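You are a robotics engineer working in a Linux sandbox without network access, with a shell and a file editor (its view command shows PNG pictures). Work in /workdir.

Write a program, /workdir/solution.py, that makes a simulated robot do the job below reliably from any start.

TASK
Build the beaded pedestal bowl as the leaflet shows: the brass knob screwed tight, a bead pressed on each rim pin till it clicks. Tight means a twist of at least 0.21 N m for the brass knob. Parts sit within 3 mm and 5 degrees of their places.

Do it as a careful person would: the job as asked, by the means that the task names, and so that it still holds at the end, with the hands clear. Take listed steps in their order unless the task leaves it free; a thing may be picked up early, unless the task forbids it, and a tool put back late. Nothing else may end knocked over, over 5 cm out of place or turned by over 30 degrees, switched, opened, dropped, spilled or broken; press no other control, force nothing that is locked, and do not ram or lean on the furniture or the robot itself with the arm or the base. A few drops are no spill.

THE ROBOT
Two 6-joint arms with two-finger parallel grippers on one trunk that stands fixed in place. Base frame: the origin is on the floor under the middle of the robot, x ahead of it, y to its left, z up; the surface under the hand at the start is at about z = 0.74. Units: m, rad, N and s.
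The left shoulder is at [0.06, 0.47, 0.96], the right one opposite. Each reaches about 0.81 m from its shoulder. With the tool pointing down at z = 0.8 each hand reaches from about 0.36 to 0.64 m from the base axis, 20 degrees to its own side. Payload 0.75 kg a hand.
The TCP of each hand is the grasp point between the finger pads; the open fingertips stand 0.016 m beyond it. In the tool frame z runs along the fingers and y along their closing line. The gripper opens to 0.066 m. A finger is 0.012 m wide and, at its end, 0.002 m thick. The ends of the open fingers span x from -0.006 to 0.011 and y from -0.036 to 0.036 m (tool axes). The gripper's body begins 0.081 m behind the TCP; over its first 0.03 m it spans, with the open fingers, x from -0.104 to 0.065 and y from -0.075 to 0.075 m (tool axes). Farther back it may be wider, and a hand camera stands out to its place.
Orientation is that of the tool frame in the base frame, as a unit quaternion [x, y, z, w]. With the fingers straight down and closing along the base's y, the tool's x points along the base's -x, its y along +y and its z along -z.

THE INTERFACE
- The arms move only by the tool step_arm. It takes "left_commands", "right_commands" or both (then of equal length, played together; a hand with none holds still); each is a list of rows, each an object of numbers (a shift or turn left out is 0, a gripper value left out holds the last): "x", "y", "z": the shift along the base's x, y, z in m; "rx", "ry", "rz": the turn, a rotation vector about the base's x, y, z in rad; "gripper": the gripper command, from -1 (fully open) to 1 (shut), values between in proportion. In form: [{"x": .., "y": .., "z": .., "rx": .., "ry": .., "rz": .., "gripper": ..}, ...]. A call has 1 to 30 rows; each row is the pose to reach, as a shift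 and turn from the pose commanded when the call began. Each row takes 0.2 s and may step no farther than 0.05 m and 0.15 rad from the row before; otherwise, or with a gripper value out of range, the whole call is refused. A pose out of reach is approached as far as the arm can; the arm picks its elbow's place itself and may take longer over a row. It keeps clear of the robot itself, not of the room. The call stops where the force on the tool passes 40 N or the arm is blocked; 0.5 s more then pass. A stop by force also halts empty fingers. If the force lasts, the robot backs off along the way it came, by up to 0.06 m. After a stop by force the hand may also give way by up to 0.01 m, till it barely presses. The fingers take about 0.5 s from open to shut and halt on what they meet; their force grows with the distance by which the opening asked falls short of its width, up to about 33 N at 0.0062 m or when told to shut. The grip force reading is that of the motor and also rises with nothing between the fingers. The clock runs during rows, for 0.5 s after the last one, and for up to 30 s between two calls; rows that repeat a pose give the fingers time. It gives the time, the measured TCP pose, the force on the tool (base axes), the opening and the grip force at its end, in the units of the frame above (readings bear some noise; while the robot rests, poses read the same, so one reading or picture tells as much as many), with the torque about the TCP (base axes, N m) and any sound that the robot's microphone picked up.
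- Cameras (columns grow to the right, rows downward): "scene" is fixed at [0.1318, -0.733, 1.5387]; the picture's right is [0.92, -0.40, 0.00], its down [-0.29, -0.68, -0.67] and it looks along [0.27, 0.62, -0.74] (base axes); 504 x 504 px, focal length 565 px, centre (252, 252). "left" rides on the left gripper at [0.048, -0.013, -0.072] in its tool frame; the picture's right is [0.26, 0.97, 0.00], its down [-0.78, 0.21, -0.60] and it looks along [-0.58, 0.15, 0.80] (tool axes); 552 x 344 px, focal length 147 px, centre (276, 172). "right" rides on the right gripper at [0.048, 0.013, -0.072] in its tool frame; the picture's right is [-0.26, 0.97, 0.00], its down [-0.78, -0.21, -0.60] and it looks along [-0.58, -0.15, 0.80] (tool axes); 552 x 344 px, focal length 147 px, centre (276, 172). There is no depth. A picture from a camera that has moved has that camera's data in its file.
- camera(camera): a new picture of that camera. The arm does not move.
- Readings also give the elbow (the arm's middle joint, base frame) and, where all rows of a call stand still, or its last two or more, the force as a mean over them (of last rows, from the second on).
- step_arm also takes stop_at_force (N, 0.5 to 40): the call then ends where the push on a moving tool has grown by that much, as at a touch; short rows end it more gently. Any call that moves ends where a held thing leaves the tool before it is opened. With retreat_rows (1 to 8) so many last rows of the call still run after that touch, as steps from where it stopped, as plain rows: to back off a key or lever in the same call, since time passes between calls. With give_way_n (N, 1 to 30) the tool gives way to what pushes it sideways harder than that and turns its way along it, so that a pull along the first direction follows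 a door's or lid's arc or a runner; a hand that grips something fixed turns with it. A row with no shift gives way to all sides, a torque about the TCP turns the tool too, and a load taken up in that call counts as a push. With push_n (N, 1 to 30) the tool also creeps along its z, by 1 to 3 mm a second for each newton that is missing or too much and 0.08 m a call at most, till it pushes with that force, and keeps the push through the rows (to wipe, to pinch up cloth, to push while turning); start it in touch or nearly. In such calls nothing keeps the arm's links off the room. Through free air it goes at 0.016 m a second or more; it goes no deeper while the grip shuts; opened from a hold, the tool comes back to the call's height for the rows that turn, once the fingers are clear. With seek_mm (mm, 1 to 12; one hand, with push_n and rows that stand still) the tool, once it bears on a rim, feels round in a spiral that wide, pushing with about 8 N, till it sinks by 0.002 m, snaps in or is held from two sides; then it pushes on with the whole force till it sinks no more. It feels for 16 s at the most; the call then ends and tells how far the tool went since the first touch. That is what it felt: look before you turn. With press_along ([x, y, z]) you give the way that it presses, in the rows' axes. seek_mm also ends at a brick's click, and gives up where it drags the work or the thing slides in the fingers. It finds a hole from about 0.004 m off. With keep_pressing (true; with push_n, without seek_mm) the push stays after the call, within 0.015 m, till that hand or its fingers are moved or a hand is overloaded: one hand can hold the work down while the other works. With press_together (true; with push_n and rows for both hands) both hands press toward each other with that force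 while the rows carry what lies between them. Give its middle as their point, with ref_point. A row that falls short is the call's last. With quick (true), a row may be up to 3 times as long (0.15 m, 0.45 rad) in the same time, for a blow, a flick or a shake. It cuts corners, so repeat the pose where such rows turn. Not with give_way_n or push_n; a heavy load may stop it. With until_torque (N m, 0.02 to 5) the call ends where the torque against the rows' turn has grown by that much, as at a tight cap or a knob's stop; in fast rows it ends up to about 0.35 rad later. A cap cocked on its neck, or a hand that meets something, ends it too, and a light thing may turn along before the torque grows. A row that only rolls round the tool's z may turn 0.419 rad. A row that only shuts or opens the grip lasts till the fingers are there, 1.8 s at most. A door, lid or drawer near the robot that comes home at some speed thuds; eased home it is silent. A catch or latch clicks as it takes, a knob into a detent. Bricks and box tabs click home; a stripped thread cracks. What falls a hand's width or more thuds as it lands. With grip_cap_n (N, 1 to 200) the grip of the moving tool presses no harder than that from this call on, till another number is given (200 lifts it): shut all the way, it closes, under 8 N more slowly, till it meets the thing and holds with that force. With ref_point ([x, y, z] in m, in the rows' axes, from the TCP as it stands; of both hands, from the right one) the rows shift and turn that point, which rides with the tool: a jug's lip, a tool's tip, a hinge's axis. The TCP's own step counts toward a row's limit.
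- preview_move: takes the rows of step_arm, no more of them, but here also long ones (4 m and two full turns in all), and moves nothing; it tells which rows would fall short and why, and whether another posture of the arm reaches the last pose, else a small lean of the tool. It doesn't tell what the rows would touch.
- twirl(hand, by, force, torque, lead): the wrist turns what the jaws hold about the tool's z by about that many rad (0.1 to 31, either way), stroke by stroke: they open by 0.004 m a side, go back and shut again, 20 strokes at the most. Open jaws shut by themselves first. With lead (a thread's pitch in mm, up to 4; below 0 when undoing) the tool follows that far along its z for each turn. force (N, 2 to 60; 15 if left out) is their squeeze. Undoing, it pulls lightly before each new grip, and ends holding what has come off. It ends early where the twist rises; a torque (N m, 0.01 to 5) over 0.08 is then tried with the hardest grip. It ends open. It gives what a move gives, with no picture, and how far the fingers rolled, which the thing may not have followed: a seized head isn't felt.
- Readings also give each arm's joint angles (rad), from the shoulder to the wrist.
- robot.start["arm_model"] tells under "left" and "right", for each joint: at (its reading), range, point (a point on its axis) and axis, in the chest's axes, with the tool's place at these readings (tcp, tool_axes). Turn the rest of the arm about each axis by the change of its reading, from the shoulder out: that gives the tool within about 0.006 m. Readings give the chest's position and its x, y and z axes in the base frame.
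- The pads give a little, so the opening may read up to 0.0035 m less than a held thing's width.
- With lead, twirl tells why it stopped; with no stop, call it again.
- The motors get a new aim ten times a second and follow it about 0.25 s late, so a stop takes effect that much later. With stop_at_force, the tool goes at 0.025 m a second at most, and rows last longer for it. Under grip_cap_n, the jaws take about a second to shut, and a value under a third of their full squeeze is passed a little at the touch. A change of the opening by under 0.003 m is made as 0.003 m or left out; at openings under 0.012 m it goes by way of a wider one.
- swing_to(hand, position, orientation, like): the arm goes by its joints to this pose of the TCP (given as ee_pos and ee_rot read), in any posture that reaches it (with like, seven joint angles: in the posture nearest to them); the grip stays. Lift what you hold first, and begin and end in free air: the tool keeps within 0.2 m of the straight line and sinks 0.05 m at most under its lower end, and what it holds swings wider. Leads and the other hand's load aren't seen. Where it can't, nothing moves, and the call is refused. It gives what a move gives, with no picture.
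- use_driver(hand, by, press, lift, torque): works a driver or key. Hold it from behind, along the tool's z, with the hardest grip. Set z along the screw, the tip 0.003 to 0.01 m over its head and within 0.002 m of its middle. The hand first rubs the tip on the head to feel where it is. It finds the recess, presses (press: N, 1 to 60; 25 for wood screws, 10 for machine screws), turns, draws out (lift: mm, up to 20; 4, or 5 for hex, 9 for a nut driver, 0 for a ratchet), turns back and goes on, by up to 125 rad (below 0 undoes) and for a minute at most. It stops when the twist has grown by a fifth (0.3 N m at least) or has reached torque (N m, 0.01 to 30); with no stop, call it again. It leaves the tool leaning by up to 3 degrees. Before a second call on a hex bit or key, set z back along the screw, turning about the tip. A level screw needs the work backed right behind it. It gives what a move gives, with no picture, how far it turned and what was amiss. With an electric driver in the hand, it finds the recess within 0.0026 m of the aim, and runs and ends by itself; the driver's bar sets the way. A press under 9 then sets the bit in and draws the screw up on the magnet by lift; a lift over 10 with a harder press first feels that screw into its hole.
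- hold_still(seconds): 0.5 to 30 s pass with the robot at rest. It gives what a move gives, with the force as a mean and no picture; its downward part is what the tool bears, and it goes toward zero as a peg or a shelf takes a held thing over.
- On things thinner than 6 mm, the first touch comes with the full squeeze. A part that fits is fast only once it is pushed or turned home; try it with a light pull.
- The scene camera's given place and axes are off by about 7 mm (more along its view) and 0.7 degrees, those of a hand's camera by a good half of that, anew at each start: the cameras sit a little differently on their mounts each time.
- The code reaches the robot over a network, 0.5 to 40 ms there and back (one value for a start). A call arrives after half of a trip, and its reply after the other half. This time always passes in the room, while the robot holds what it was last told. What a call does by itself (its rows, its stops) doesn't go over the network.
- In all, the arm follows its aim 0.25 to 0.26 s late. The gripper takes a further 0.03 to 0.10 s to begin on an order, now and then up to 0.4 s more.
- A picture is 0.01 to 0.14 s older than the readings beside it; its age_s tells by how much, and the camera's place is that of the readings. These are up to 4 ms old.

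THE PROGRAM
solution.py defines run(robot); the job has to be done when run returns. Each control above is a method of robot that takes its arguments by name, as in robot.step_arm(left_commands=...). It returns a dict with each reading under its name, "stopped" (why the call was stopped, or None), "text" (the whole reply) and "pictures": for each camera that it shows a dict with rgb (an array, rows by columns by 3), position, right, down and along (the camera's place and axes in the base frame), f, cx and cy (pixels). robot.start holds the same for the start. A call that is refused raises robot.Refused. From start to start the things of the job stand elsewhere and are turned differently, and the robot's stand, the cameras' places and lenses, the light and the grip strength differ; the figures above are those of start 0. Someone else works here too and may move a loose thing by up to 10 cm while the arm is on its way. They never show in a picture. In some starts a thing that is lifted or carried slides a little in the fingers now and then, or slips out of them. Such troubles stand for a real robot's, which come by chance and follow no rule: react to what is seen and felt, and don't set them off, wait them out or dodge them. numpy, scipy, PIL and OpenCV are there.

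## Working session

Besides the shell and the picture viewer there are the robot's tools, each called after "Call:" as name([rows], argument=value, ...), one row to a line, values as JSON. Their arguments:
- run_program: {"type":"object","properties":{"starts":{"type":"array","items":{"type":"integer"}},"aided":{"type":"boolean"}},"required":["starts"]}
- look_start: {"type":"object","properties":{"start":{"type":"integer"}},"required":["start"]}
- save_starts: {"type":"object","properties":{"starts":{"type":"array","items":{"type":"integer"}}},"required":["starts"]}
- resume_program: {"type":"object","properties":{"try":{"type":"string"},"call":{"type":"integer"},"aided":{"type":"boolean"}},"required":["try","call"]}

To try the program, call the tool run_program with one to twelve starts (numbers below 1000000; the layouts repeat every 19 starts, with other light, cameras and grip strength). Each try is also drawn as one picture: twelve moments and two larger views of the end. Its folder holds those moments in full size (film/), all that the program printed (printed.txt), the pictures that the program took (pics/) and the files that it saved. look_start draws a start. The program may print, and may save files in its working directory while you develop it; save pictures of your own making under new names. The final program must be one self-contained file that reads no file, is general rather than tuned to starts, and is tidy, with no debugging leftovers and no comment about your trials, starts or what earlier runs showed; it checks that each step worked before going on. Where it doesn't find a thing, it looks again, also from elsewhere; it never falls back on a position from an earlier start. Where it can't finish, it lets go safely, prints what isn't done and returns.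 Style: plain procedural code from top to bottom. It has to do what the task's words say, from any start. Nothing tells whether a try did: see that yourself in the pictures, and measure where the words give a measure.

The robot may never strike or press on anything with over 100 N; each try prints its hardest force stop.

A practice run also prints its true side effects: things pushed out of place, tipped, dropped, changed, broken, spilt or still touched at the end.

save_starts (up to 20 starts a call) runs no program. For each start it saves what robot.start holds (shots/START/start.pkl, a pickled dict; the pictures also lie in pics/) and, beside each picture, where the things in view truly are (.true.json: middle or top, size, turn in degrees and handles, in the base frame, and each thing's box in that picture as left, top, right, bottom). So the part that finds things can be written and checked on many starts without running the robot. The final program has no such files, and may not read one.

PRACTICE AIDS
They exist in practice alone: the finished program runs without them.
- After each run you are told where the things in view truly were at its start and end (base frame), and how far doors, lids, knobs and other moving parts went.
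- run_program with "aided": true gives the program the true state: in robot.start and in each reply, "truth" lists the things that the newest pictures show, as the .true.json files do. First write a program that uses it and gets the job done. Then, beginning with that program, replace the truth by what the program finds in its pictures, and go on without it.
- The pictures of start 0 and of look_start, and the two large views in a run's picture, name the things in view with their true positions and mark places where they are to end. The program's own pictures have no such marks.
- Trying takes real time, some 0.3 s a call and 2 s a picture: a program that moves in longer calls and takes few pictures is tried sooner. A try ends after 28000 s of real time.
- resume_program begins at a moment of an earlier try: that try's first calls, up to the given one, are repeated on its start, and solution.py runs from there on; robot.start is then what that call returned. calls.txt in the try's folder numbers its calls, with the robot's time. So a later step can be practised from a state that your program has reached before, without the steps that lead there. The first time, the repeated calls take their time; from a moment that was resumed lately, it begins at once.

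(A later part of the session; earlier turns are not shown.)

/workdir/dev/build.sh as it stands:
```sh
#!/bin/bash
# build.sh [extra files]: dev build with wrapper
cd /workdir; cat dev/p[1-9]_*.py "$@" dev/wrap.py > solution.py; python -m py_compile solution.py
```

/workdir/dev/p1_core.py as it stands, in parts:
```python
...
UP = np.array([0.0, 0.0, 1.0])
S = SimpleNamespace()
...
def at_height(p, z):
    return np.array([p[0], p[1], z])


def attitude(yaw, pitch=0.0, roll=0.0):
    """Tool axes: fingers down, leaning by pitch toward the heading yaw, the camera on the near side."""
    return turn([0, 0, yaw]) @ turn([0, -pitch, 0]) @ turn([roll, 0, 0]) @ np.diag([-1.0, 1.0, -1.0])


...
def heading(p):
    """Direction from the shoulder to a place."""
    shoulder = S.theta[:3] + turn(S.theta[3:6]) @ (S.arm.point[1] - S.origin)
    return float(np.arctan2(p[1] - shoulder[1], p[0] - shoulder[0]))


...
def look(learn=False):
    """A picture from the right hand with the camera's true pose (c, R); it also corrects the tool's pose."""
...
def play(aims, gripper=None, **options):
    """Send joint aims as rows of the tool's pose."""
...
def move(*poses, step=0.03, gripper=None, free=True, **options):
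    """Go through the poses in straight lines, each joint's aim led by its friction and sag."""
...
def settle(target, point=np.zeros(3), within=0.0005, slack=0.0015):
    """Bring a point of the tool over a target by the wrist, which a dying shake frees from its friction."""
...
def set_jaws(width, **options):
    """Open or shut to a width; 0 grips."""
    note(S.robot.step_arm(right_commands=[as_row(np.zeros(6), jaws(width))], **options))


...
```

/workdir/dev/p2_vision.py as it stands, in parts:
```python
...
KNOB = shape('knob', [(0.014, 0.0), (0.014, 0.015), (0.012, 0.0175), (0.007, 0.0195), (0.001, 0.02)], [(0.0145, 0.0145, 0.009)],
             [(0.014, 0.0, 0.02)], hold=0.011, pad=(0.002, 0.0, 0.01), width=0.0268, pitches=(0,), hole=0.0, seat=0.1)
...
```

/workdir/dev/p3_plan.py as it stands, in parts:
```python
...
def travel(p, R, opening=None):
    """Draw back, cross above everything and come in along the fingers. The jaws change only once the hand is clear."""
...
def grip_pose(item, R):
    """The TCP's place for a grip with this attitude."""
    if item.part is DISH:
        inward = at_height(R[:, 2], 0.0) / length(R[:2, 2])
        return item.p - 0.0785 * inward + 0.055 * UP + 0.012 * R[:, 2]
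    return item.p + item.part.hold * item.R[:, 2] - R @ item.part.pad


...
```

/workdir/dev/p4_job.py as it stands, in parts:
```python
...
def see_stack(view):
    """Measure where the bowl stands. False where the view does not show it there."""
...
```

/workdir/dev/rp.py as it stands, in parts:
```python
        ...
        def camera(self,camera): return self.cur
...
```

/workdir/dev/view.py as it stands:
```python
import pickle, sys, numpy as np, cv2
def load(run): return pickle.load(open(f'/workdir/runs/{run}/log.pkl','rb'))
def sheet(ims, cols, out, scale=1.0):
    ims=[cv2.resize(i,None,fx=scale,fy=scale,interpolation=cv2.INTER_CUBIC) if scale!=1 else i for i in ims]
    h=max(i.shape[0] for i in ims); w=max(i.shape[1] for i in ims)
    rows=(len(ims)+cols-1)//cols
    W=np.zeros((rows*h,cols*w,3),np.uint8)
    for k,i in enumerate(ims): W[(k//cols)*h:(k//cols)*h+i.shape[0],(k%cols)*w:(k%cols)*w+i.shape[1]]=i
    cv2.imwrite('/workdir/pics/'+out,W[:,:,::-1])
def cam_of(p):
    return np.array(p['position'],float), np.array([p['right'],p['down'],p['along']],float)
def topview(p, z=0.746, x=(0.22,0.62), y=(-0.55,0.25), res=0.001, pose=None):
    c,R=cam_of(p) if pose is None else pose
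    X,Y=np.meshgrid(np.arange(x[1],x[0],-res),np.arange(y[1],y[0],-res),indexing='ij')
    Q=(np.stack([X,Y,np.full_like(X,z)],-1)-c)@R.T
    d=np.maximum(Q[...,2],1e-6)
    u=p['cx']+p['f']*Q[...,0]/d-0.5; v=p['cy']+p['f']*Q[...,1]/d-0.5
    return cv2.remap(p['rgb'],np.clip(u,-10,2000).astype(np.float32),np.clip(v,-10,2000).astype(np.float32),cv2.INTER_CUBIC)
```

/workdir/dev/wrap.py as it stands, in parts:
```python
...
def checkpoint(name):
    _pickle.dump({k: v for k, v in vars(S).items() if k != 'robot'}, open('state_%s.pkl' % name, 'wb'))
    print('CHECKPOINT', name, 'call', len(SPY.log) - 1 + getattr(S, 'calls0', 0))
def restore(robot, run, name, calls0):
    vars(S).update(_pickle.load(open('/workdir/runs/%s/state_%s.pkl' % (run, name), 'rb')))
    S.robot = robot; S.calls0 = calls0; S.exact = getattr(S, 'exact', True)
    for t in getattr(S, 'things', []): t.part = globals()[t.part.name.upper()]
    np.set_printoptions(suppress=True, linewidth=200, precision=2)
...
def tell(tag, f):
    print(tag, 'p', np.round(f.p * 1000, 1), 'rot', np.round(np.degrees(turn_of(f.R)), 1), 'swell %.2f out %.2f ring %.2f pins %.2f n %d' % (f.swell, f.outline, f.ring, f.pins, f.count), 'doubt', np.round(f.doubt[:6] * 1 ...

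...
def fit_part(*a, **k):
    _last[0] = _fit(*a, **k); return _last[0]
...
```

View /workdir/runs/027_start3/film.png

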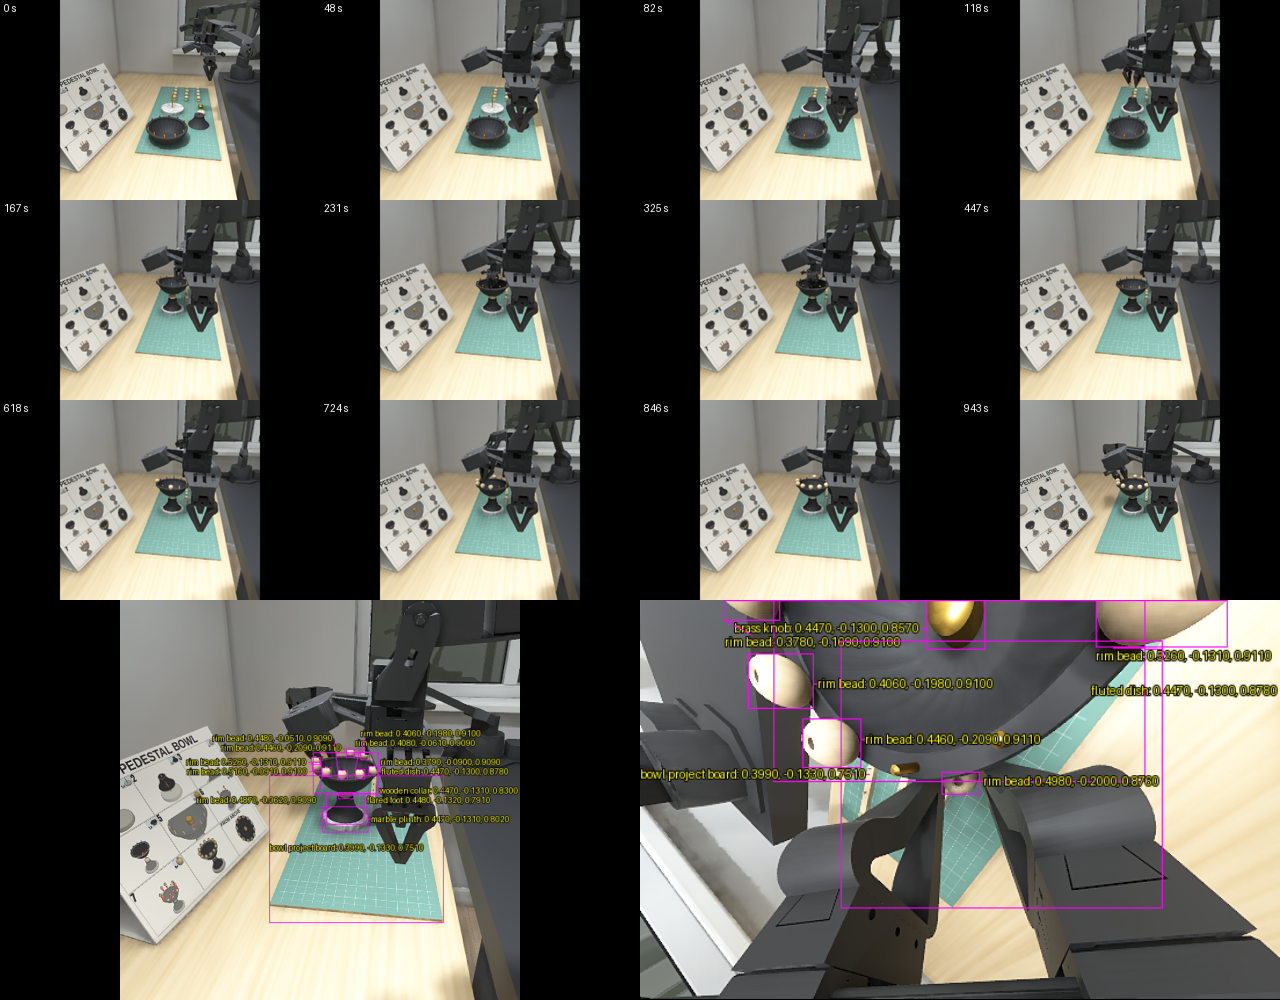

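```bash
cd /workdir && cat > dev/tl.py <<'EOF'
import sys; from view import *
L=load(sys.argv[1]); a,b=int(sys.argv[2]),int(sys.argv[3])
np.set_printoptions(suppress=True,linewidth=220,precision=3)
for i in range(a,min(b+1,len(L))):
    e=L[i]; r=e.get('reply',{})
    rows=e['args'].get('right_commands')
    d='' if not rows else 'n=%d last=%s'%(len(rows),np.array([rows[-1].get(k,0) for k in 'x y z rx ry rz gripper'.split()]))
    print(i,e['call'],d,{k:v for k,v in e['args'].items() if k not in('right_commands','camera','position','orientation','like')},'t',r.get('time'),r.get('right_ee_pos'),r.get('right_joint angles'),'w',r.get('right_gripper_width'),'F',r.get('right_force'),r.get('stopped') or '',r.get('heard',''),e.get('refused',''))
EOF
cd dev && python tl.py 027_start3 596 604; tail -n 30 ../runs/027_start3/printed.txt | head -5; python - <<'EOF'
import sys; sys.path.insert(0,'/workdir/dev')
from view import *
L=load('027_start3')
for i in (601,602): print(L[i]['reply']['text'][:400])
for r in L[602]['args']['right_commands']: print({k:round(v,3) for k,v in r.items()})
EOF
```

```text
596 step_arm n=4 last=[-0.006  0.007 -0.043 -0.008  0.005 -0.011  0.   ] {} t 933.7 [0.3936, -0.2799, 0.7805] [0.319, 0.483, 0.0, 1.974, 0.56, 0.796, 1.068] w 0.036 F [1.7, -0.9, 2.4]   
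597 camera  {} t None None None w None F None   
598 step_arm n=1 last=[0. 0. 0. 0. 0. 0. 1.] {} t 934.9 [0.3935, -0.2801, 0.78] [0.319, 0.485, 0.0, 1.974, 0.562, 0.794, 1.068] w 0.0205 F [3.0, -0.5, 4.7]   
599 step_arm n=3 last=[ 0.008  0.003  0.037  0.011 -0.031  0.008  0.   ] {} t 936.0 [0.3955, -0.2786, 0.8045] [0.321, 0.426, 0.0, 1.963, 0.532, 0.85, 1.114] w 0.0205 F [0.6, 0.0, -4.4]   
600 camera  {} t None None None w None F None   
601 step_arm n=6 last=[ 0.018 -0.046  0.162  0.023 -0.014  0.035  0.   ] {} t 938.3 [0.4192, -0.3211, 0.9659] [0.188, 0.178, 0.0, 1.717, 0.415, 1.349, 1.199] w 0.0205 F [2.0, 0.2, -4.2]   
602 step_arm n=21 last=[ 0.076  0.13  -0.084 -0.104  0.377  0.316  0.   ] {} t 943.1 [0.5065, -0.2073, 0.8914] [0.387, 1.148, 0.0, 0.328, 0.445, 2.091, 1.428] w 0.0201 F [3.0, -4.1, 1.0]   
603 camera  {} t None None None w None F None   
let_go tcp [ 17.8 -69.5 176.4] w 36.3 F [-1.2, -0.4, 1.6]  #580
see_stack False yaw -1.1 p [50.9  0.4 95.9] tilt [-0. -0.] sw 0.20 out 1.00 ring 1.00 pins nan n 15 #583
settle miss [ 0.   0.8 10.1] step [22.9 -2.6 -1.2] tcp [ 12.4 -68.2 199.9] w 0.0 F [-3.8, -1.7, -1.6]  #586
   !! None snap tcp [ 13.3 -67.8 188.4] w 0.0 F [0.4, -0.5, 21.3]  #592
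press_bead pin 8 t 930 #593
time: 938.3
left_ee_pos: [0.3275, 0.4484, 1.0384]
left_ee_rot: [0.003, 1.0, -0.002, -0.004]
left_force: [0.2, 0.1, 0.5]
left_wrist_torque: [0.01, 0.03, 0.01]
left_gripper_width: 0.066
left_gripper_force: 0.0
left_joint angles: [0.077, -0.29, 0.0, 1.95, 0.003, 1.492, 0.07]
left_elbow: [0.0312, 0.4719, 1.265]
right_ee_pos: [0.4192, -0.3211, 0.9659]
right_ee_rot: [0.522, 0.828, 0.121, -0.166]
right_f
time: 943.1
left_ee_pos: [0.3275, 0.4484, 1.0384]
left_ee_rot: [0.003, 1.0, -0.002, -0.004]
left_force: [0.3, -0.1, 0.4]
left_wrist_torque: [0.01, -0.01, -0.01]
left_gripper_width: 0.066
left_gripper_force: 0.0
left_joint angles: [0.077, -0.29, 0.0, 1.95, 0.003, 1.492, 0.07]
left_elbow: [0.0312, 0.4719, 1.265]
right_ee_pos: [0.5065, -0.2073, 0.8914]
right_ee_rot: [0.417, 0.86, -0.033, -0.293]
righ
{'x': 0.019, 'y': 0.02, 'z': -0.008, 'rx': -0.005, 'ry': 0.027, 'rz': 0.033}
{'x': 0.038, 'y': 0.039, 'z': -0.008, 'rx': -0.004, 'ry': 0.03, 'rz': 0.065}
{'x': 0.057, 'y': 0.058, 'z': -0.007, 'rx': -0.002, 'ry': 0.032, 'rz': 0.097}
{'x': 0.076, 'y': 0.077, 'z': -0.006, 'rx': -0.001, 'ry': 0.035, 'rz': 0.13}
{'x': 0.095, 'y': 0.097, 'z': -0.005, 'rx': 0.005, 'ry': 0.038, 'rz': 0.166}
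{'x': 0.114, 'y': 0.115, 'z': -0.004, 'rx': 0.005, 'ry': 0.039, 'rz': 0.206}
{'x': 0.111, 'y': 0.118, 'z': -0.03, 'rx': -0.018, 'ry': 0.157, 'rz': 0.224}
{'x': 0.102, 'y': 0.117, 'z': -0.057, 'rx': -0.052, 'ry': 0.271, 'rz': 0.247}
{'x': 0.088, 'y': 0.11, 'z': -0.084, 'rx': -0.096, 'ry': 0.379, 'rz': 0.273}
{'x': 0.099, 'y': 0.111, 'z': -0.07, 'rx': -0.111, 'ry': 0.283, 'rz': 0.285}
{'x': 0.109, 'y': 0.11, 'z': -0.055, 'rx': -0.131, 'ry': 0.185, 'rz': 0.303}
{'x': 0.119, 'y': 0.107, 'z': -0.039, 'rx': -0.157, 'ry': 0.086, 'rz': 0.326}
{'x': 0.106, 'y': 0.115, 'z': -0.055, 'rx': -0.132, 'ry': 0.184, 'rz': 0.314}
{'x': 0.093, 'y': 0.121, 'z': -0.07, 'rx': -0.114, 'ry': 0.281, 'rz': 0.307}
{'x': 0.079, 'y': 0.125, 'z': -0.084, 'rx': -0.102, 'ry': 0.378, 'rz': 0.305}
{'x': 0.09, 'y': 0.126, 'z': -0.07, 'rx': -0.115, 'ry': 0.281, 'rz': 0.317}
{'x': 0.101, 'y': 0.125, 'z': -0.055, 'rx': -0.134, 'ry': 0.183, 'rz': 0.334}
{'x': 0.11, 'y': 0.122, 'z': -0.039, 'rx': -0.159, 'ry': 0.083, 'rz': 0.357}
{'x': 0.1, 'y': 0.127, 'z': -0.055, 'rx': -0.134, 'ry': 0.182, 'rz': 0.338}
{'x': 0.088, 'y': 0.129, 'z': -0.07, 'rx': -0.116, 'ry': 0.281, 'rz': 0.324}
{'x': 0.076, 'y': 0.13, 'z': -0.084, 'rx': -0.104, 'ry': 0.377, 'rz': 0.316}
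```

```bash
cd /workdir; cut -c1-220 runs/019_start6/printed.txt | head -60; cut -c1-220 runs/022_start6/printed.txt | tail -22; cd dev; python tl.py 027_start6 195 241 | cut -c1-260 | grep -v 'n=6 '; python - <<'EOF'
import pickle
s=pickle.load(open('/workdir/shots/6/start.pkl','rb'))
print(s['arm_model']['right']['range'])
EOF
```

```text
turn q6 1.587 lag [-2.3 25.3 15.1 -1.4  4.1  6.6] p [ 48.4   0.4 119.6] F [4.1, 3.2, 9.7] T [0.03, 0.12, 0.04] w 26.9  []
tight q6 1.632 lag [-4.  24.7 14.6 -0.3  3.9 11.8] p [ 47.8   0.8 119.2] F [1.1, 1.3, 8.1] T [-0.02, -0.16, 0.08] w 26.9  []
tight q6 1.688 lag [-3.9 24.6 14.7 -0.4  4.   5.6] p [ 47.8   0.8 119.1] F [-0.8, -1.0, 7.9] T [0.16, -0.04, 0.05] w 26.9  []
tight q6 1.730 lag [-4.3 23.7 15.2 -1.6  4.  13.7] p [ 47.6   1.2 118.9] F [2.9, 2.3, 7.9] T [-0.16, 0.07, 0.06] w 27.0  []
     plinth [ 452 -148  802] y-91.0 t0 | dish [ 452 -148  878] y-92.0 t0 | knob [ 452 -148  856] y-38.0 t0
tight q6 1.787 lag [-5.8 22.8 16.  -1.6  5.2  6.5] p [ 47.4   2.  118.6] F [-0.1, 1.1, 7.6] T [0.1, 0.01, 0.05] w 26.7  []
tight q6 1.838 lag [-6.6 22.2 16.4 -0.6  5.5  5.8] p [ 47.4   2.2 118.4] F [1.2, 2.9, 8.2] T [0.07, 0.04, 0.06] w 26.7  []
tight q6 1.888 lag [-7.8 21.5 17.2 -0.4  5.6  5.7] p [ 47.2   2.8 118.3] F [2.0, 2.5, 7.5] T [0.05, 0.08, 0.09] w 26.4  []
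     plinth [ 452 -149  802] y-91.0 t0 | dish [ 452 -148  878] y-94.0 t0 | knob [ 452 -149  856] y-39.0 t0
tight q6 1.929 lag [-8.1 20.3 17.8 -1.6  5.7 14.6] p [ 47.    3.2 117.9] F [3.2, 3.2, 7.2] T [-0.09, 0.03, 0.15] w 26.1  []
tight q6 1.983 lag [-8.3 20.1 17.6 -3.2  5.7 11. ] p [ 46.7   3.4 117.7] F [2.7, 2.5, 5.9] T [0.11, -0.01, 0.1] w 26.1  []
tight q6 2.033 lag [-8.3 20.1 17.7 -1.3  5.8 10.9] p [ 46.9   3.2 117.7] F [1.9, 1.8, 6.7] T [0.15, 0.03, 0.1] w 26.1  []
     plinth [ 451 -150  802] y-92.0 t0 | dish [ 452 -149  878] y-94.0 t0 | knob [ 451 -150  856] y-46.0 t0
tight q6 2.079 lag [-7.8 19.8 17.7 -0.4  5.9 14.6] p [ 47.2   2.9 117.6] F [5.6, 5.9, 8.0] T [0.06, 0.16, 0.01] w 26.1  []
tight q6 2.131 lag [-7.7 19.9 17.4  1.7  7.5 12.6] p [ 47.6   2.6 117.5] F [4.9, 3.0, 7.1] T [0.1, 0.17, 0.09] w 26.1  []
tight q6 2.178 lag [-5.8 20.2 17.7 -0.4  7.7 15.6] p [ 48.1   2.3 117.8] F [6.9, 6.5, 8.0] T [-0.15, 0.11, 0.1] w 26.1  []
     plinth [ 452 -151  802] y-93.0 t0 | dish [ 452 -151  878] y-96.0 t0 | knob [ 452 -151  856] y-54.0 t0
tight q6 2.236 lag [-5.7 20.2 17.8  1.8  7.7  7.9] p [ 48.5   2.  117.8] F [3.0, 2.8, 5.2] T [0.14, 0.13, 0.08] w 26.1  []
tight q6 2.279 lag [-3.8 19.9 16.9 -0.4  9.3 14.6] p [ 48.8   1.6 117.4] F [5.2, 4.3, 6.3] T [-0.06, 0.01, 0.09] w 25.8  []
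tight q6 2.323 lag [-2.3 19.5 17.4  3.5  7.8 20.6] p [ 49.6   0.3 117.3] F [8.1, 5.0, 7.6] T [-0.06, 0.02, 0.21] w 25.6  []
     plinth [ 452 -154  802] y-95.0 t0 | dish [ 453 -153  877] y-98.0 t0 | knob [ 452 -154  856] y-67.0 t0
tight q6 2.367 lag [-1.9 19.5 17.2  3.6  9.4 26.7] p [ 49.9   0.3 117.3] F [7.7, 5.9, 6.2] T [-0.13, 0.02, 0.23] w 25.4  []
tight q6 2.412 lag [-1.4 19.5 17.4  3.4  9.7 31.5] p [ 50.2   0.2 117.3] F [8.8, 6.5, 7.2] T [-0.12, 0.02, 0.25] w 25.4  []
tight q6 2.471 lag [-1.5 19.7 17.3  3.3 12.6 22.4] p [ 50.6   0.6 117.4] F [7.6, 5.4, 8.0] T [-0.11, 0.06, 0.17] w 25.3  []
     plinth [ 452 -154  802] y-96.0 t0 | dish [ 453 -154  877] y-99.0 t0 | knob [ 452 -154  856] y-71.0 t0
tight q6 2.522 lag [ 4.6 19.3 17.1  1.5  9.6 21.7] p [ 51.8  -1.9 117.2] F [8.1, 6.3, 6.3] T [-0.08, 0.06, 0.16] w 25.3  []
tight q6 2.559 lag [ 5.9 19.5 16.2  1.6 10.7 34.7] p [ 52.2  -2.5 117. ] F [9.6, 5.9, 7.2] T [-0.07, 0.11, 0.22] w 25.3  []
tight q6 2.616 lag [ 6.4 19.5 16.   1.7 12.4 27.5] p [ 52.6  -2.5 117. ] F [9.4, 5.7, 7.0] T [-0.07, 0.04, 0.16] w 25.0  []
     plinth [ 453 -158  802] y-99.0 t0 | dish [ 453 -157  878] y-102.0 t0 | knob [ 453 -158  856] y-76.0 t0
tight q6 2.663 lag [ 8.2 19.2 15.9  3.7 12.4 30.6] p [ 53.4  -3.5 116.8] F [9.1, 3.7, 6.4] T [-0.01, 0.09, 0.24] w 25.0  []
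tight q6 2.737 lag [ 9.3 19.8 14.3  5.3 14.5  6.7] p [ 53.9  -4.2 116.6] F [11.8, 8.5, 8.8] T [-0.09, 0.09, 0.07] w 24.6  []
tight q6 2.772 lag [ 9.7 19.5 15.8  5.5 10.3 21.5] p [ 53.7  -4.6 116.9] F [6.9, 3.0, 6.4] T [0.01, 0.04, 0.15] w 24.3  []
     plinth [ 453 -160  802] y-102.0 t0 | dish [ 453 -160  878] y-104.0 t0 | knob [ 452 -160  856] y-80.0 t0
tight q6 2.834 lag [14.8 19.7 14.1  6.5  9.6  9.7] p [ 55.   -7.2 116.5] F [7.3, 3.4, 7.3] T [-0.04, 0.1, 0.04] w 24.2  []
tight q6 2.876 lag [14.5 19.8 14.1  8.4  9.5 17.5] p [ 55.1  -7.4 116.6] F [5.5, 0.8, 5.7] T [0.02, 0.01, 0.16] w 23.8  []
tight q6 2.918 lag [16.6 18.4 14.7 10.4  7.7 25.6] p [ 55.7  -8.7 116.1] F [5.2, 0.7, 6.3] T [0.16, -0.02, 0.15] w 23.7  []
     plinth [ 452 -164  801] y-106.0 t0 | dish [ 453 -164  877] y-109.0 t0 | knob [ 452 -164  856] y-84.0 t0
tight q6 2.965 lag [17.2 18.4 14.7 10.5  7.7 28.5] p [ 55.9  -8.9 116.1] F [6.2, -0.3, 5.5] T [-0.06, -0.16, 0.23] w 23.4  []
     plinth [ 452 -165  802] y-106.0 t0 | dish [ 452 -164  878] y-109.0 t0 | knob [ 452 -165  856] y-84.0 t0
settle miss [ 1.   0.4 -1.3] step [-2.6  1.7  6.2] tcp [ 49.3   0.8 123.2] w 42.7 F [0.1, -0.7, 0.7]  #49
     plinth [ 453 -148  801] y-90.0 t0 | dish [ 452 -147  877] y-88.0 t0 | knob [ 453 -148  860] y178.0 t0
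twist False q6 2.40 T [-0.1, 0.18, 0.04] tcp [ 50.2  -1.3 121.6] w 26.7 F [6.2, 5.9, 11.6]  #54
settle miss [0.7 1.3 0.7] step [ 1.3 -2.9  6.1] tcp [ 49.    1.6 124.4] w 42.7 F [3.5, 2.8, -1.1]  #65
     plinth [ 453 -148  801] y-90.0 t0 | dish [ 453 -147  877] y-88.0 t0 | knob [ 453 -148  859] y-95.0 t0
twist False q6 2.40 T [0.01, -0.14, 0.04] tcp [ 50.5  -1.7 122.9] w 26.9 F [3.3, 2.7, 8.3]  #70
settle miss [-0.3  0.2 -1.3] step [-2.6 -2.   0.8] tcp [ 48.    0.6 121.6] w 42.9 F [1.4, 1.3, 0.7]  #80
     plinth [ 453 -148  801] y-91.0 t0 | dish [ 453 -147  877] y-88.0 t0 | knob [ 453 -148  858] y-10.0 t0
twist False q6 2.41 T [0.15, 0.02, -0.05] tcp [ 50.5  -3.9 119.8] w 26.9 F [2.0, 0.3, 12.4]  #85
settle miss [1.5 1.5 0.6] step [ 1.1 -1.2 10.1] tcp [ 49.8   1.9 122.8] w 42.9 F [3.1, 3.3, -1.2]  #96
     plinth [ 453 -147  801] y-92.0 t0 | dish [ 453 -146  877] y-89.0 t0 | knob [ 453 -147  857] y74.0 t0
twist False q6 2.41 T [0.03, -0.04, 0.05] tcp [ 50.9  -0.2 121.2] w 26.7 F [3.0, 2.9, 8.4]  #101
settle miss [-0.3  0.2  0.8] step [ 1.5 -2.  -1.1] tcp [ 48.    0.6 122.2] w 42.7 F [-1.0, -0.7, 2.2]  #108
     plinth [ 453 -147  801] y-92.0 t0 | dish [ 453 -147  877] y-89.0 t0 | knob [ 453 -147  857] y162.0 t0
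twist False q6 2.40 T [0.14, -0.05, 0.03] tcp [ 50.5  -3.1 120. ] w 26.9 F [1.9, 0.0, 12.4]  #113
settle miss [ 0.2 -0.   1.2] step [ 2.3  0.7 -0.3] tcp [ 48.5   0.4 122.2] w 42.9 F [-0.6, 0.0, -1.7]  #118
     plinth [ 453 -148  801] y-94.0 t0 | dish [ 453 -148  877] y-92.0 t0 | knob [ 453 -148  856] y-71.0 t0
twist True q6 2.20 T [-0.16, 0.17, -0.06] tcp [ 50.4  -0.2 118.9] w 26.9 F [2.4, 2.2, 2.2] stopped in row 9 (right hand): the torque grew by the amount asked; the commanded pose is now the measured one #123
settle miss [-0.7 -1.2 -0.2] step [-0.3  2.8 -6.5] tcp [ 47.6  -0.9 120.8] w 42.9 F [-6.8, -4.8, 0.1]  #134
     plinth [ 453 -148  801] y-94.0 t0 | dish [ 453 -148  877] y-92.0 t0 | knob [ 453 -148  856] y-71.0 t0
twist True q6 -2.07 T [-0.17, 0.1, -0.14] tcp [ 48.4  -0.4 117.7] w 26.7 F [2.5, 2.2, 2.6] stopped in row 5 (right hand): the torque grew by the amount asked; the commanded pose is now the measured one #138
CHECKPOINT knob call 237
195 step_arm n=1 last=[0. 0. 0. 0. 0. 0. 1.] {} t 353.6 [0.4522, -0.1454, 0.8675] [0.688, 0.632, 0.0, 1.278, 0.009, 1.229, -2.398] w 0.0269 F [0.2, -0.3, -0.9]   
196 step_arm n=1 last=[-0.005 -0.005 -0.018 -0.04   0.014 -0.008  0.   ] {} t 354.4 [0.4523, -0.1452, 0.8672] [0.695, 0.632, 0.0, 1.278, -0.007, 1.225, -2.381] w 0.0269 F [4.4, 4.1, 12.0]   
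197 step_arm n=30 last=[ 0.004 -0.001 -0.    -0.022  0.028  2.685  0.   ] {'until_torque': 0.3} t 361.0 [0.4558, -0.1462, 0.866] [0.691, 0.642, 0.0, 1.265, -0.016, 1.23, 1.203] w 0.0269 F [6.9, 3.7, 12.3]   
198 step_arm n=10 last=[-0.002 -0.001  0.     0.01  -0.012 -1.199  0.   ] {'until_torque': 0.3} t 364.3 [0.4526, -0.1469, 0.8623] [0.695, 0.639, 0.0, 1.285, -0.014, 1.218, 2.391] w 0.0269 F [2.4, 1.9, 6.6]   
199 step_arm n=1 last=[ 0.     0.     0.     0.     0.     0.    -0.297] {} t 366.1 [0.4524, -0.1462, 0.8628] [0.695, 0.637, 0.0, 1.285, -0.014, 1.216, 2.393] w 0.0429 F [-1.7, -1.0, 0.0]   
200 step_arm n=1 last=[ 0.003  0.004  0.015  0.017 -0.022  0.022  0.   ] {} t 366.8 [0.4506, -0.148, 0.8628] [0.695, 0.637, 0.0, 1.285, -0.016, 1.229, 2.393] w 0.0429 F [1.8, 2.5, -1.5]   
201 step_arm n=30 last=[ 0.     0.     0.     0.069  0.017 -2.286  0.   ] {} t 373.4 [0.4509, -0.1478, 0.8643] [0.695, 0.635, 0.0, 1.283, -0.016, 1.23, -1.597] w 0.0429 F [2.2, 1.8, -1.7]   
204 step_arm n=1 last=[0. 0. 0. 0. 0. 0. 1.] {} t 377.7 [0.4518, -0.1453, 0.8666] [0.695, 0.632, 0.0, 1.281, -0.007, 1.223, -2.396] w 0.0269 F [0.7, 0.1, -0.8]   
205 step_arm n=1 last=[-0.006 -0.005 -0.023 -0.038  0.034 -0.007  0.   ] {} t 378.5 [0.4519, -0.1453, 0.8663] [0.696, 0.632, 0.0, 1.283, -0.012, 1.22, -2.388] w 0.027 F [4.6, 3.0, 12.1]   
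206 step_arm n=30 last=[ 0.004 -0.001 -0.    -0.023  0.023  2.686  0.   ] {'until_torque': 0.3} t 381.1 [0.4501, -0.1435, 0.8637] [0.702, 0.634, 0.0, 1.286, -0.016, 1.215, -1.745] w 0.027 F [2.7, 2.8, 2.2] stopped in row 7 (right hand): the torque grew by the 
207 step_arm n=1 last=[ 0.     0.     0.     0.     0.     0.    -0.297] {} t 382.0 [0.4509, -0.144, 0.8639] [0.703, 0.634, 0.0, 1.288, -0.021, 1.213, -1.758] w 0.043 F [1.4, 1.5, 0.7]   
208 step_arm n=1 last=[ 0.001 -0.001  0.006 -0.003 -0.005  0.015  0.   ] {} t 382.7 [0.4487, -0.1463, 0.8642] [0.703, 0.634, 0.0, 1.286, -0.023, 1.23, -1.77] w 0.043 F [-1.6, -1.5, -2.5]   
209 step_arm n=5 last=[-0.    -0.    -0.    -0.024 -0.005  0.644  0.   ] {} t 384.2 [0.45, -0.1449, 0.8645] [0.703, 0.634, 0.0, 1.286, -0.024, 1.222, -2.414] w 0.043 F [4.9, 5.3, -0.4]   
214 step_arm n=1 last=[0. 0. 0. 0. 0. 0. 1.] {} t 392.5 [0.452, -0.145, 0.8665] [0.703, 0.63, 0.0, 1.285, -0.03, 1.216, -2.416] w 0.027 F [-1.0, -1.7, 2.9]   
215 step_arm n=1 last=[-0.005 -0.004 -0.011 -0.01   0.031  0.015  0.   ] {} t 393.3 [0.4521, -0.1453, 0.8663] [0.698, 0.63, 0.0, 1.285, -0.019, 1.216, -2.428] w 0.027 F [0.4, 0.8, 8.8]   
216 step_arm n=30 last=[ 0.004 -0.001 -0.    -0.011  0.022  2.759  0.   ] {'until_torque': 0.3} t 396.6 [0.4493, -0.1429, 0.8629] [0.705, 0.639, 0.0, 1.281, -0.016, 1.223, -1.768] w 0.0269 F [1.4, 2.1, 3.1] stopped in row 7 (right hand): the torque grew by the
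217 step_arm n=1 last=[ 0.     0.     0.     0.     0.     0.    -0.297] {} t 397.9 [0.4497, -0.1423, 0.8627] [0.705, 0.639, 0.0, 1.281, -0.016, 1.218, -1.768] w 0.0429 F [3.4, 2.6, 0.2]   
218 step_arm n=1 last=[ 0.     0.001  0.006  0.003 -0.003  0.     0.   ] {} t 398.6 [0.4486, -0.1445, 0.8639] [0.705, 0.639, 0.0, 1.278, -0.019, 1.234, -1.778] w 0.0429 F [0.8, 0.5, -1.5]   
219 step_arm n=5 last=[-0.    -0.    -0.    -0.017 -0.005  0.634  0.   ] {} t 400.2 [0.4496, -0.1431, 0.864] [0.705, 0.639, 0.0, 1.278, -0.017, 1.229, -2.41] w 0.0429 F [5.2, 4.9, -1.7]   
223 step_arm n=1 last=[0. 0. 0. 0. 0. 0. 1.] {} t 406.3 [0.4523, -0.1453, 0.8673] [0.703, 0.632, 0.0, 1.278, -0.033, 1.227, -2.416] w 0.027 F [1.1, 2.1, 0.0]   
224 step_arm n=1 last=[-0.006 -0.005 -0.022 -0.017  0.047  0.013  0.   ] {} t 407.1 [0.4523, -0.1455, 0.867] [0.696, 0.632, 0.0, 1.281, -0.017, 1.222, -2.433] w 0.027 F [5.0, 3.9, 12.8]   
225 step_arm n=30 last=[ 0.004 -0.001 -0.    -0.001  0.028  2.759  0.   ] {'until_torque': 0.3} t 410.4 [0.449, -0.143, 0.8636] [0.703, 0.639, 0.0, 1.279, -0.014, 1.225, -1.752] w 0.027 F [-3.1, -0.8, 0.5] stopped in row 8 (right hand): the torque grew by the 
226 step_arm n=1 last=[ 0.     0.     0.     0.     0.     0.    -0.297] {} t 411.3 [0.4497, -0.1434, 0.8637] [0.705, 0.639, 0.0, 1.279, -0.019, 1.225, -1.758] w 0.043 F [1.6, 1.0, 0.6]   
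227 step_arm n=1 last=[ 0.    -0.001  0.006 -0.003 -0.004  0.007  0.   ] {} t 412.1 [0.4483, -0.1454, 0.8638] [0.705, 0.639, 0.0, 1.279, -0.023, 1.237, -1.763] w 0.043 F [-3.2, -2.9, -2.1]   
228 step_arm n=5 last=[-0.    -0.    -0.    -0.014 -0.     0.645  0.   ] {} t 413.7 [0.4488, -0.1447, 0.8645] [0.705, 0.637, 0.0, 1.278, -0.021, 1.236, -2.414] w 0.043 F [5.3, 4.3, -0.7]   
230 step_arm n=1 last=[0. 0. 0. 0. 0. 0. 1.] {} t 416.3 [0.4521, -0.145, 0.8672] [0.703, 0.632, 0.0, 1.278, -0.031, 1.227, -2.416] w 0.027 F [1.5, 1.2, -0.1]   
231 step_arm n=1 last=[-0.006 -0.005 -0.022 -0.02   0.048  0.013  0.   ] {} t 417.1 [0.4521, -0.1458, 0.8667] [0.696, 0.632, 0.0, 1.281, -0.016, 1.223, -2.429] w 0.027 F [4.7, 4.3, 12.6]   
232 step_arm n=30 last=[ 0.004 -0.001 -0.    -0.002  0.029  2.759  0.   ] {'until_torque': 0.3} t 426.6 [0.4541, -0.1471, 0.8622] [0.693, 0.654, 0.0, 1.255, -0.016, 1.248, 0.073] w 0.0269 F [3.0, 2.3, 2.8] stopped in row 23 (right hand): the torque grew by the
233 step_arm n=1 last=[ 0.     0.     0.     0.     0.     0.    -0.297] {} t 427.9 [0.4557, -0.1477, 0.8625] [0.689, 0.654, 0.0, 1.257, -0.016, 1.244, 0.072] w 0.0429 F [2.6, 1.8, 0.5]   
234 step_arm n=1 last=[ 0.001 -0.001  0.006  0.003 -0.003 -0.002  0.   ] {} t 428.6 [0.4536, -0.1498, 0.8633] [0.689, 0.654, 0.0, 1.253, -0.017, 1.262, 0.066] w 0.0429 F [-2.5, -2.0, -1.0]   
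235 step_arm n=19 last=[-0.     0.    -0.    -0.03   0.012  2.474  0.   ] {} t 432.9 [0.4534, -0.148, 0.8647] [0.689, 0.653, 0.0, 1.25, -0.009, 1.264, -2.414] w 0.0429 F [-2.6, -0.6, -2.0]   
238 step_arm n=1 last=[0. 0. 0. 0. 0. 0. 1.] {} t 437.3 [0.453, -0.1466, 0.8666] [0.682, 0.648, 0.0, 1.251, 0.016, 1.258, -2.423] w 0.0267 F [4.7, 3.3, -0.1]   
239 step_arm n=1 last=[-0.005 -0.005 -0.024 -0.035  0.002  0.013  0.   ] {} t 438.1 [0.4527, -0.1463, 0.8661] [0.691, 0.634, 0.0, 1.281, -0.005, 1.223, -2.409] w 0.0267 F [3.6, 2.4, 13.1]   
240 step_arm n=30 last=[ 0.004 -0.001 -0.    -0.025  0.031  2.754  0.   ] {'until_torque': 0.3} t 439.3 [0.4555, -0.1466, 0.8658] [0.691, 0.634, 0.0, 1.281, -0.017, 1.211, -2.234] w 0.0269 F [4.1, 2.6, 1.2] stopped in row 4 (right hand): the torque grew by the
241 step_arm n=1 last=[ 0.     0.     0.     0.     0.     0.    -0.297] {} t 440.6 [0.455, -0.1467, 0.8658] [0.691, 0.634, 0.0, 1.281, -0.016, 1.215, -2.236] w 0.0429 F [-4.7, -2.4, -0.3]   
[[-3.05433, 3.05433], [-1.81514, 1.22173], [0.0, 0.0], [0.03491, 3.10669], [-3.05433, 3.05433], [-1.8326, 2.19911], [-3.05433, 3.05433]]
```

```bash
cd /workdir/dev && python - <<'EOF'
from view import *
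import numpy as np
for run,a,b in (('027_start6',124,242),('027_start3',156,250)):
    L=load(run)
    fr=[];tw=[];gf=[]
    for i in range(a,b):
        e=L[i]
        if e['call']!='step_arm': continue
        rows=e['args']['right_commands']; r=e['reply']
        if abs(rows[-1]['rz'])>0.5:
            (tw if 'until_torque' in e['args'] else fr).append(r['right_wrist_torque'][2])
            if 'until_torque' in e['args']: gf.append(r['right_gripper_force'])
    print(run,'free',fr,'\n twist',tw,'\n grip',gf)
L=load('027_start3')
print([ (e['reply']['right_gripper_width'],e['reply']['right_gripper_force']) for e in L if e['call']=='step_arm' and len(e['args'].get('right_commands',[]))==1 and e['args']['right_commands'][0].get('gripper')==1.0])
EOF
cat ../runs/018_start6/printed.txt | cut -c1-200 | tail -20; cat e12.py | head -60
```

```text
027_start6 free [-0.01, -0.02, 0.0, -0.03, 0.01, 0.03, 0.02, 0.03, 0.03, -0.03, 0.01, -0.04, -0.03, 0.03, 0.05, 0.01, -0.04, 0.01, 0.0, -0.02] 
 twist [0.0, 0.04, 0.02, 0.04, 0.05, 0.02, 0.04, 0.04, 0.04, 0.04, 0.04, 0.04, 0.04, 0.03, 0.06, 0.15, -0.12, -0.1, 0.0, -0.16, -0.14] 
 grip [31.9, 31.9, 32.1, 31.7, 31.5, 31.9, 31.2, 32.2, 31.7, 31.7, 31.9, 32.1, 32.3, 32.0, 32.0, 32.3, 32.3, 32.0, 31.6, 32.5, 32.2]
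027_start3 free [-0.01, -0.02, -0.05, -0.04, 0.03, 0.0, 0.05, -0.01, 0.02, 0.0, -0.04, -0.02, -0.06, -0.03, -0.05, 0.0] 
 twist [0.03, 0.11, 0.11, 0.05, 0.07, 0.06, 0.05, 0.09, 0.12, 0.05, 0.08, 0.1, 0.06, 0.1, 0.13, 0.11, -0.18] 
 grip [32.8, 33.2, 33.6, 33.5, 32.9, 33.1, 33.0, 32.7, 32.7, 32.6, 32.7, 32.7, 33.3, 33.0, 32.8, 33.2, 32.4]
[(0.0452, 33.2), (0.038, 32.8), (0.0066, 32.7), (0.0267, 33.1), (0.0267, 33.1), (0.0267, 33.2), (0.0267, 33.0), (0.0267, 33.1), (0.0267, 33.2), (0.0267, 32.9), (0.0271, 33.6), (0.0271, 32.7), (0.0201, 33.2), (0.0205, 32.8), (0.0201, 33.5), (0.0205, 32.6), (0.0205, 33.1), (0.0205, 32.9), (0.0201, 32.7), (0.0205, 33.3), (0.0201, 32.6), (0.0205, 33.4), (0.0205, 33.0)]
turn q6 0.799 lag [-1.6 26.  12.1  1.2  3.   3.8] p [ 49.4   0.1 119.9] F [4.3, 3.2, 12.9] T [-0.08, 0.13, 0.07] w 26.7  []
turn q6 2.396 lag [-1.  27.4 10.  -0.2  4.2  6.8] p [ 49.1  -0.1 120. ] F [-2.4, -2.4, 8.6] T [0.11, -0.22, 0.04] w 26.7  []
     plinth [ 452 -148  801] y-90.0 t0 | dish [ 452 -148  877] y-88.0 t0 | knob [ 452 -148  857] y-179.0 t0
CHECKPOINT k6 call 184
turn q6 -0.801 lag [ 0.6 28.1 10.6 -0.4  2.1  6.9] p [ 49.5  -0.7 122.9] F [-1.7, -0.9, 14.4] T [0.02, -0.05, 0.04] w 26.9  []
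turn q6 0.801 lag [-1.5 27.5 10.5 -1.5  2.3  4.8] p [ 48.7   0.1 122.6] F [1.6, 2.7, 12.5] T [-0.16, 0.08, 0.06] w 26.9  []
turn q6 2.072 lag [-0. -0.  0. -0.  0.  0.] p [ 49.2   0.8 121.7] F [2.4, 2.7, 1.8] T [-0.16, 0.17, -0.17] w 26.9 stopped in row 11 (right hand): the torque grew by the amount asked; the commanded pos
     plinth [ 452 -148  801] y-90.0 t0 | dish [ 452 -148  877] y-89.0 t0 | knob [ 452 -148  856] y-67.0 t0
CHECKPOINT snug call 189
tight q6 2.072 lag [-0.1  0.2 -0.1 -0.  -0.1 20. ] p [ 49.2   0.8 121.7] F [-2.2, -1.0, -0.5] T [0.24, -0.15, -0.11] w 26.9  []
tight q6 2.072 lag [-0. -0.  0. -0.  0. 40.] p [ 49.2   0.8 121.7] F [2.9, 1.8, 1.7] T [-0.19, 0.26, 0.15] w 26.9  []
tight q6 2.077 lag [-0.1  0.2 -0.1  0.  -0.1 55.1] p [ 49.2   0.9 121.7] F [-4.0, -3.5, 0.6] T [0.1, -0.25, 0.24] w 26.9  []
tight q6 2.096 lag [ 0. -0. -0.  0. -0. 56.] p [ 49.2   0.8 121.7] F [3.6, 1.7, 2.3] T [-0.09, 0.22, 0.19] w 26.9  []
tight q6 2.121 lag [-0.1  0.2 -0.1  0.2 -0.2 51.3] p [ 49.1   0.8 121.7] F [-4.4, -4.1, 0.8] T [0.1, -0.21, 0.3] w 26.9  []
tight q6 2.136 lag [-0.1  0.  -0.2  0.1 -0.2 56.2] p [ 49.1   0.8 121.6] F [3.3, 0.9, 1.2] T [-0.12, 0.16, 0.27] w 26.9  []
tight q6 2.157 lag [-0.2 -0.   0.1  0.1  0.  55.1] p [ 49.2   0.9 121.7] F [2.2, 1.8, 3.1] T [-0.12, 0.15, 0.29] w 26.9  []
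tight q6 2.175 lag [-0.2  0.1 -0.1  0.2 -0.2 57.3] p [ 49.1   0.9 121.7] F [-4.2, -4.2, -0.3] T [0.11, -0.17, 0.29] w 26.9  []
tight q6 2.196 lag [-0.1 -0.  -0.1  0.  -0.3 55.9] p [ 49.1   0.8 121.6] F [2.7, 1.1, 1.5] T [-0.11, 0.19, 0.31] w 26.9  []
tight q6 2.213 lag [-0.2  0.  -0.3 -0.2  1.5 59.1] p [ 49.3   1.1 121.6] F [5.2, 4.3, 5.9] T [-0.15, 0.2, 0.27] w 26.9  []
     plinth [ 452 -148  801] y-91.0 t0 | dish [ 452 -148  877] y-89.0 t0 | knob [ 452 -148  856] y-72.0 t0
def run(robot):
    restore(robot, '013_start6', 'knob', 117)
    t, Rt = S.p.copy(), S.R.copy(); st('start')
    for k in range(1, 5):
        move((t - 0.002 * k * UP, Rt), step=0.002, free=False); st('down')
        if S.reply['right_force'][2] > 5: break
    for stroke in range(5):
        while S.q[5] < 2.0:
            roll(0.8, until_torque=0.15); st('turn')
            if S.reply['stopped'] or abs(S.reply['right_wrist_torque'][2]) > 0.15: break
        else:
            see_held(look()); set_jaws(0.04); roll(-2.4 - S.q[5]); st('back'); set_jaws(0)
            continue
        break
    checkpoint('snug')
    for k in range(12):
        roll(0.03); st('tight')
        if abs(S.reply['right_wrist_torque'][2]) > 0.4: break
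    look(); robot.camera(camera='scene')
    set_jaws(0.04); st('open')
```

```bash
cd /workdir && cat > dev/e16.py <<'EOF'
def yaws():
    r = S.robot.camera(camera='right')
    d = {t['name'].split()[-1]: t for t in r.get('truth', [])}
    r = S.robot.camera(camera='scene')
    d.update({t['name'].split()[-1]: t for t in r.get('truth', [])})
    return ' '.join('%s %s' % (n, d[n]['yaw']) for n in ('plinth', 'dish', 'knob') if n in d)
def st(tag, t=True):
    print(tag, 'q6 %.1f' % np.degrees(S.q[5]), 'lagT %.3f' % (5 * (S.aim - S.q - S.sag)[5]), 'Tz', S.reply['right_wrist_torque'][2], 'F', S.reply['right_force'], 'p', np.round(S.p * 1000, 1), 'w %.1f' % (S.width * 1000), yaws() if t else '')
def run(robot):
    restore(robot, '027_start3', 'knob', 249)
    S.lens = SimpleNamespace(**S.robot.camera(camera='right')['pictures']['right'])
    knob = [t for t in S.things if t.part is KNOB][0]
    R = attitude(heading(S.plinth.p) + 0.5)
    travel(grip_pose(knob, R) + 0.02 * UP, R)
    v = look(learn=True); see_stack(v)
    f = fit_part([v], KNOB, knob.p, np.eye(3), [0.003, 0.003, 0.002, 1e-4, 1e-4, 1e-4]); tell('knob', f)
    knob.p = at_height(f.p, 0.1)
    move((grip_pose(knob, R), R), step=0.01); look()
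    settle(grip_pose(knob, R))
    set_jaws(0.0); st('grip')
    checkpoint('grip')
    for way, n, d in ((1, 8, 0.04), (-1, 14, 0.06), (1, 20, 0.06)):
        for i in range(n):
            play([S.aim + np.r_[0, 0, 0, 0, 0, way * d]]); st('%+d' % way, i % 2 == 1)
    set_jaws(0.043); st('open')
EOF
dev/build.sh dev/e16.py
```

```text
(no output)
```

Call:
resume_program(try="027_start3", call=249, aided=true)

```text
start 3: the program ran to its end; ended at 472 s after 99 calls; force stops 0; side effects: none; picture: runs/028_start3/film.png
truly, at the start (base frame, m): marble plinth middle [0.449, -0.132, 0.801], turned -88.0 degrees; flared foot middle [0.31, -0.011, 0.772], turned -88.0 degrees; wooden collar middle [0.298, -0.106, 0.759], turned -88.0 degrees; fluted dish middle [0.441, 0.123, 0.781], turned -88.0 degrees; brass knob middle [0.3, -0.186, 0.756], turned -88.0 degrees; rim bead middle [0.313, -0.276, 0.766], turned -88.0 degrees; rim bead middle [0.314, -0.328, 0.766], turned -88.0 degrees; rim bead middle [0.316, -0.38, 0.766], turned -88.0 degrees; rim bead middle [0.317, -0.432, 0.766], turned -88.0 degrees; rim bead middle [0.383, -0.274, 0.766], turned -88.0 degrees; rim bead middle [0.384, -0.326, 0.766], turned -88.0 degrees; rim bead middle [0.386, -0.378, 0.766], turned -88.0 degrees; rim bead middle [0.387, -0.43, 0.766], turned -88.0 degrees; rim bead middle [0.453, -0.272, 0.766], turned -88.0 degrees; rim bead middle [0.454, -0.324, 0.766], turned -88.0 degrees; rim bead middle [0.456, -0.376, 0.766], turned -88.0 degrees
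truly, at the end (base frame, m): marble plinth middle [0.449, -0.132, 0.801], turned -125.0 degrees; flared foot middle [0.449, -0.133, 0.79], turned -124.0 degrees; wooden collar middle [0.449, -0.133, 0.829], turned -125.0 degrees; fluted dish middle [0.449, -0.133, 0.877], turned -125.0 degrees; brass knob middle [0.449, -0.132, 0.856], turned -102.0 degrees; rim bead middle [0.313, -0.276, 0.766], turned -88.0 degrees; rim bead middle [0.315, -0.328, 0.766], turned -88.0 degrees; rim bead middle [0.316, -0.38, 0.766], turned -88.0 degrees; rim bead middle [0.318, -0.432, 0.766], turned -88.0 degrees; rim bead middle [0.383, -0.274, 0.766], turned -88.0 degrees; rim bead middle [0.385, -0.326, 0.766], turned -88.0 degrees; rim bead middle [0.386, -0.378, 0.766], turned -88.0 degrees; rim bead middle [0.388, -0.43, 0.766], turned -88.0 degrees; bowl project board middle [0.399, -0.133, 0.751], turned -88.0 degrees; pedestal bowl leaflet middle [0.764, 0.139, 0.873], turned -100.0 degrees
-74.0 knob -50.0
-1 q6 -47.1 lagT -0.002 Tz -0.08 F [0.2, -0.3, -3.5] p [ 52.6   2.3 121. ] w 26.7 
-1 q6 -50.0 lagT -0.047 Tz -0.1 F [2.4, 2.5, -0.8] p [ 52.7   2.3 121. ] w 26.7 plinth -67.0 dish -68.0 knob -45.0
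-1 q6 -52.6 lagT -0.121 Tz -0.26 F [-1.0, 0.2, -0.3] p [ 52.9   2.5 121. ] w 26.7 
-1 q6 -57.0 lagT -0.035 Tz -0.08 F [-0.2, -0.4, -2.7] p [ 52.7   2.6 121. ] w 26.7 plinth -62.0 dish -63.0 knob -39.0
+1 q6 -54.5 lagT 0.043 Tz -0.03 F [1.7, 0.8, -1.1] p [ 51.7   3.8 121.1] w 26.7 
+1 q6 -51.4 lagT 0.074 Tz 0.06 F [2.3, 0.4, -1.9] p [ 51.8   3.8 121. ] w 26.7 plinth -67.0 dish -68.0 knob -44.0
+1 q6 -47.7 lagT 0.053 Tz -0.01 F [-2.1, -1.9, -3.1] p [ 52.2   3.6 121.1] w 26.7 
+1 q6 -44.9 lagT 0.108 Tz 0.13 F [1.9, 0.6, -1.3] p [ 51.8   4.  121.1] w 26.7 plinth -73.0 dish -74.0 knob -50.0
+1 q6 -40.7 lagT 0.039 Tz 0.02 F [-3.7, -3.0, -3.8] p [ 51.3   3.5 121.1] w 26.7 
+1 q6 -37.8 lagT 0.087 Tz 0.11 F [3.3, 3.0, -0.1] p [ 53.1   2.8 121.4] w 26.7 plinth -80.0 dish -81.0 knob -57.0
+1 q6 -34.3 lagT 0.082 Tz 0.04 F [-3.0, -1.3, -3.2] p [ 52.2   3.5 121.3] w 26.7 
+1 q6 -30.2 lagT 0.025 Tz -0.05 F [1.1, 0.6, -2.2] p [ 52.3   3.3 121.3] w 26.7 plinth -87.0 dish -88.0 knob -65.0
+1 q6 -27.4 lagT 0.078 Tz 0.04 F [-0.2, -0.9, -1.3] p [ 52.6   3.1 121.3] w 26.7 
+1 q6 -23.9 lagT 0.074 Tz 0.02 F [3.4, 3.0, 0.1] p [ 50.9   5.1 121.1] w 26.7 plinth -93.0 dish -94.0 knob -70.0
+1 q6 -20.2 lagT 0.053 Tz 0.05 F [1.5, 0.8, -0.6] p [ 51.1   4.8 121.1] w 26.7 
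+1 q6 -17.6 lagT 0.122 Tz 0.15 F [-1.7, -1.8, -1.5] p [ 52.    4.2 121.2] w 26.7 plinth -99.0 dish -100.0 knob -76.0
+1 q6 -13.3 lagT 0.048 Tz -0.01 F [-1.7, -1.2, -2.6] p [ 51.9   3.6 121.1] w 26.7 
+1 q6 -9.6 lagT 0.029 Tz -0.06 F [0.9, 1.1, -2.3] p [ 52.    3.5 121. ] w 26.7 plinth -107.0 dish -108.0 knob -84.0
+1 q6 -6.2 lagT 0.029 Tz 0.0 F [-3.2, -4.1, -2.3] p [ 51.7   3.7 121. ] w 26.7 
+1 q6 -3.0 lagT 0.048 Tz -0.01 F [-0.5, -0.5, -4.2] p [ 53.3   3.3 121.2] w 26.7 plinth -114.0 dish -115.0 knob -91.0
+1 q6 0.3 lagT 0.062 Tz -0.01 F [-3.7, -3.0, -2.6] p [ 51.3   4.2 121.2] w 26.7 
+1 q6 4.1 lagT 0.029 Tz 0.04 F [3.0, 3.6, -0.5] p [ 52.3   3.5 121.2] w 26.7 plinth -120.0 dish -121.0 knob -98.0
+1 q6 7.2 lagT 0.059 Tz 0.0 F [-2.8, -2.1, -3.6] p [ 52.    3.2 121.1] w 26.7 
+1 q6 9.9 lagT 0.123 Tz 0.17 F [5.9, 4.4, -0.2] p [ 53.8   2.1 121.1] w 26.7 plinth -125.0 dish -125.0 knob -102.0
open q6 11.2 lagT 0.012 Tz -0.01 F [-0.7, -0.4, -2.7] p [ 52.1   4.1 121.5] w 42.9 plinth -125.0 dish -125.0 knob -102.0
```

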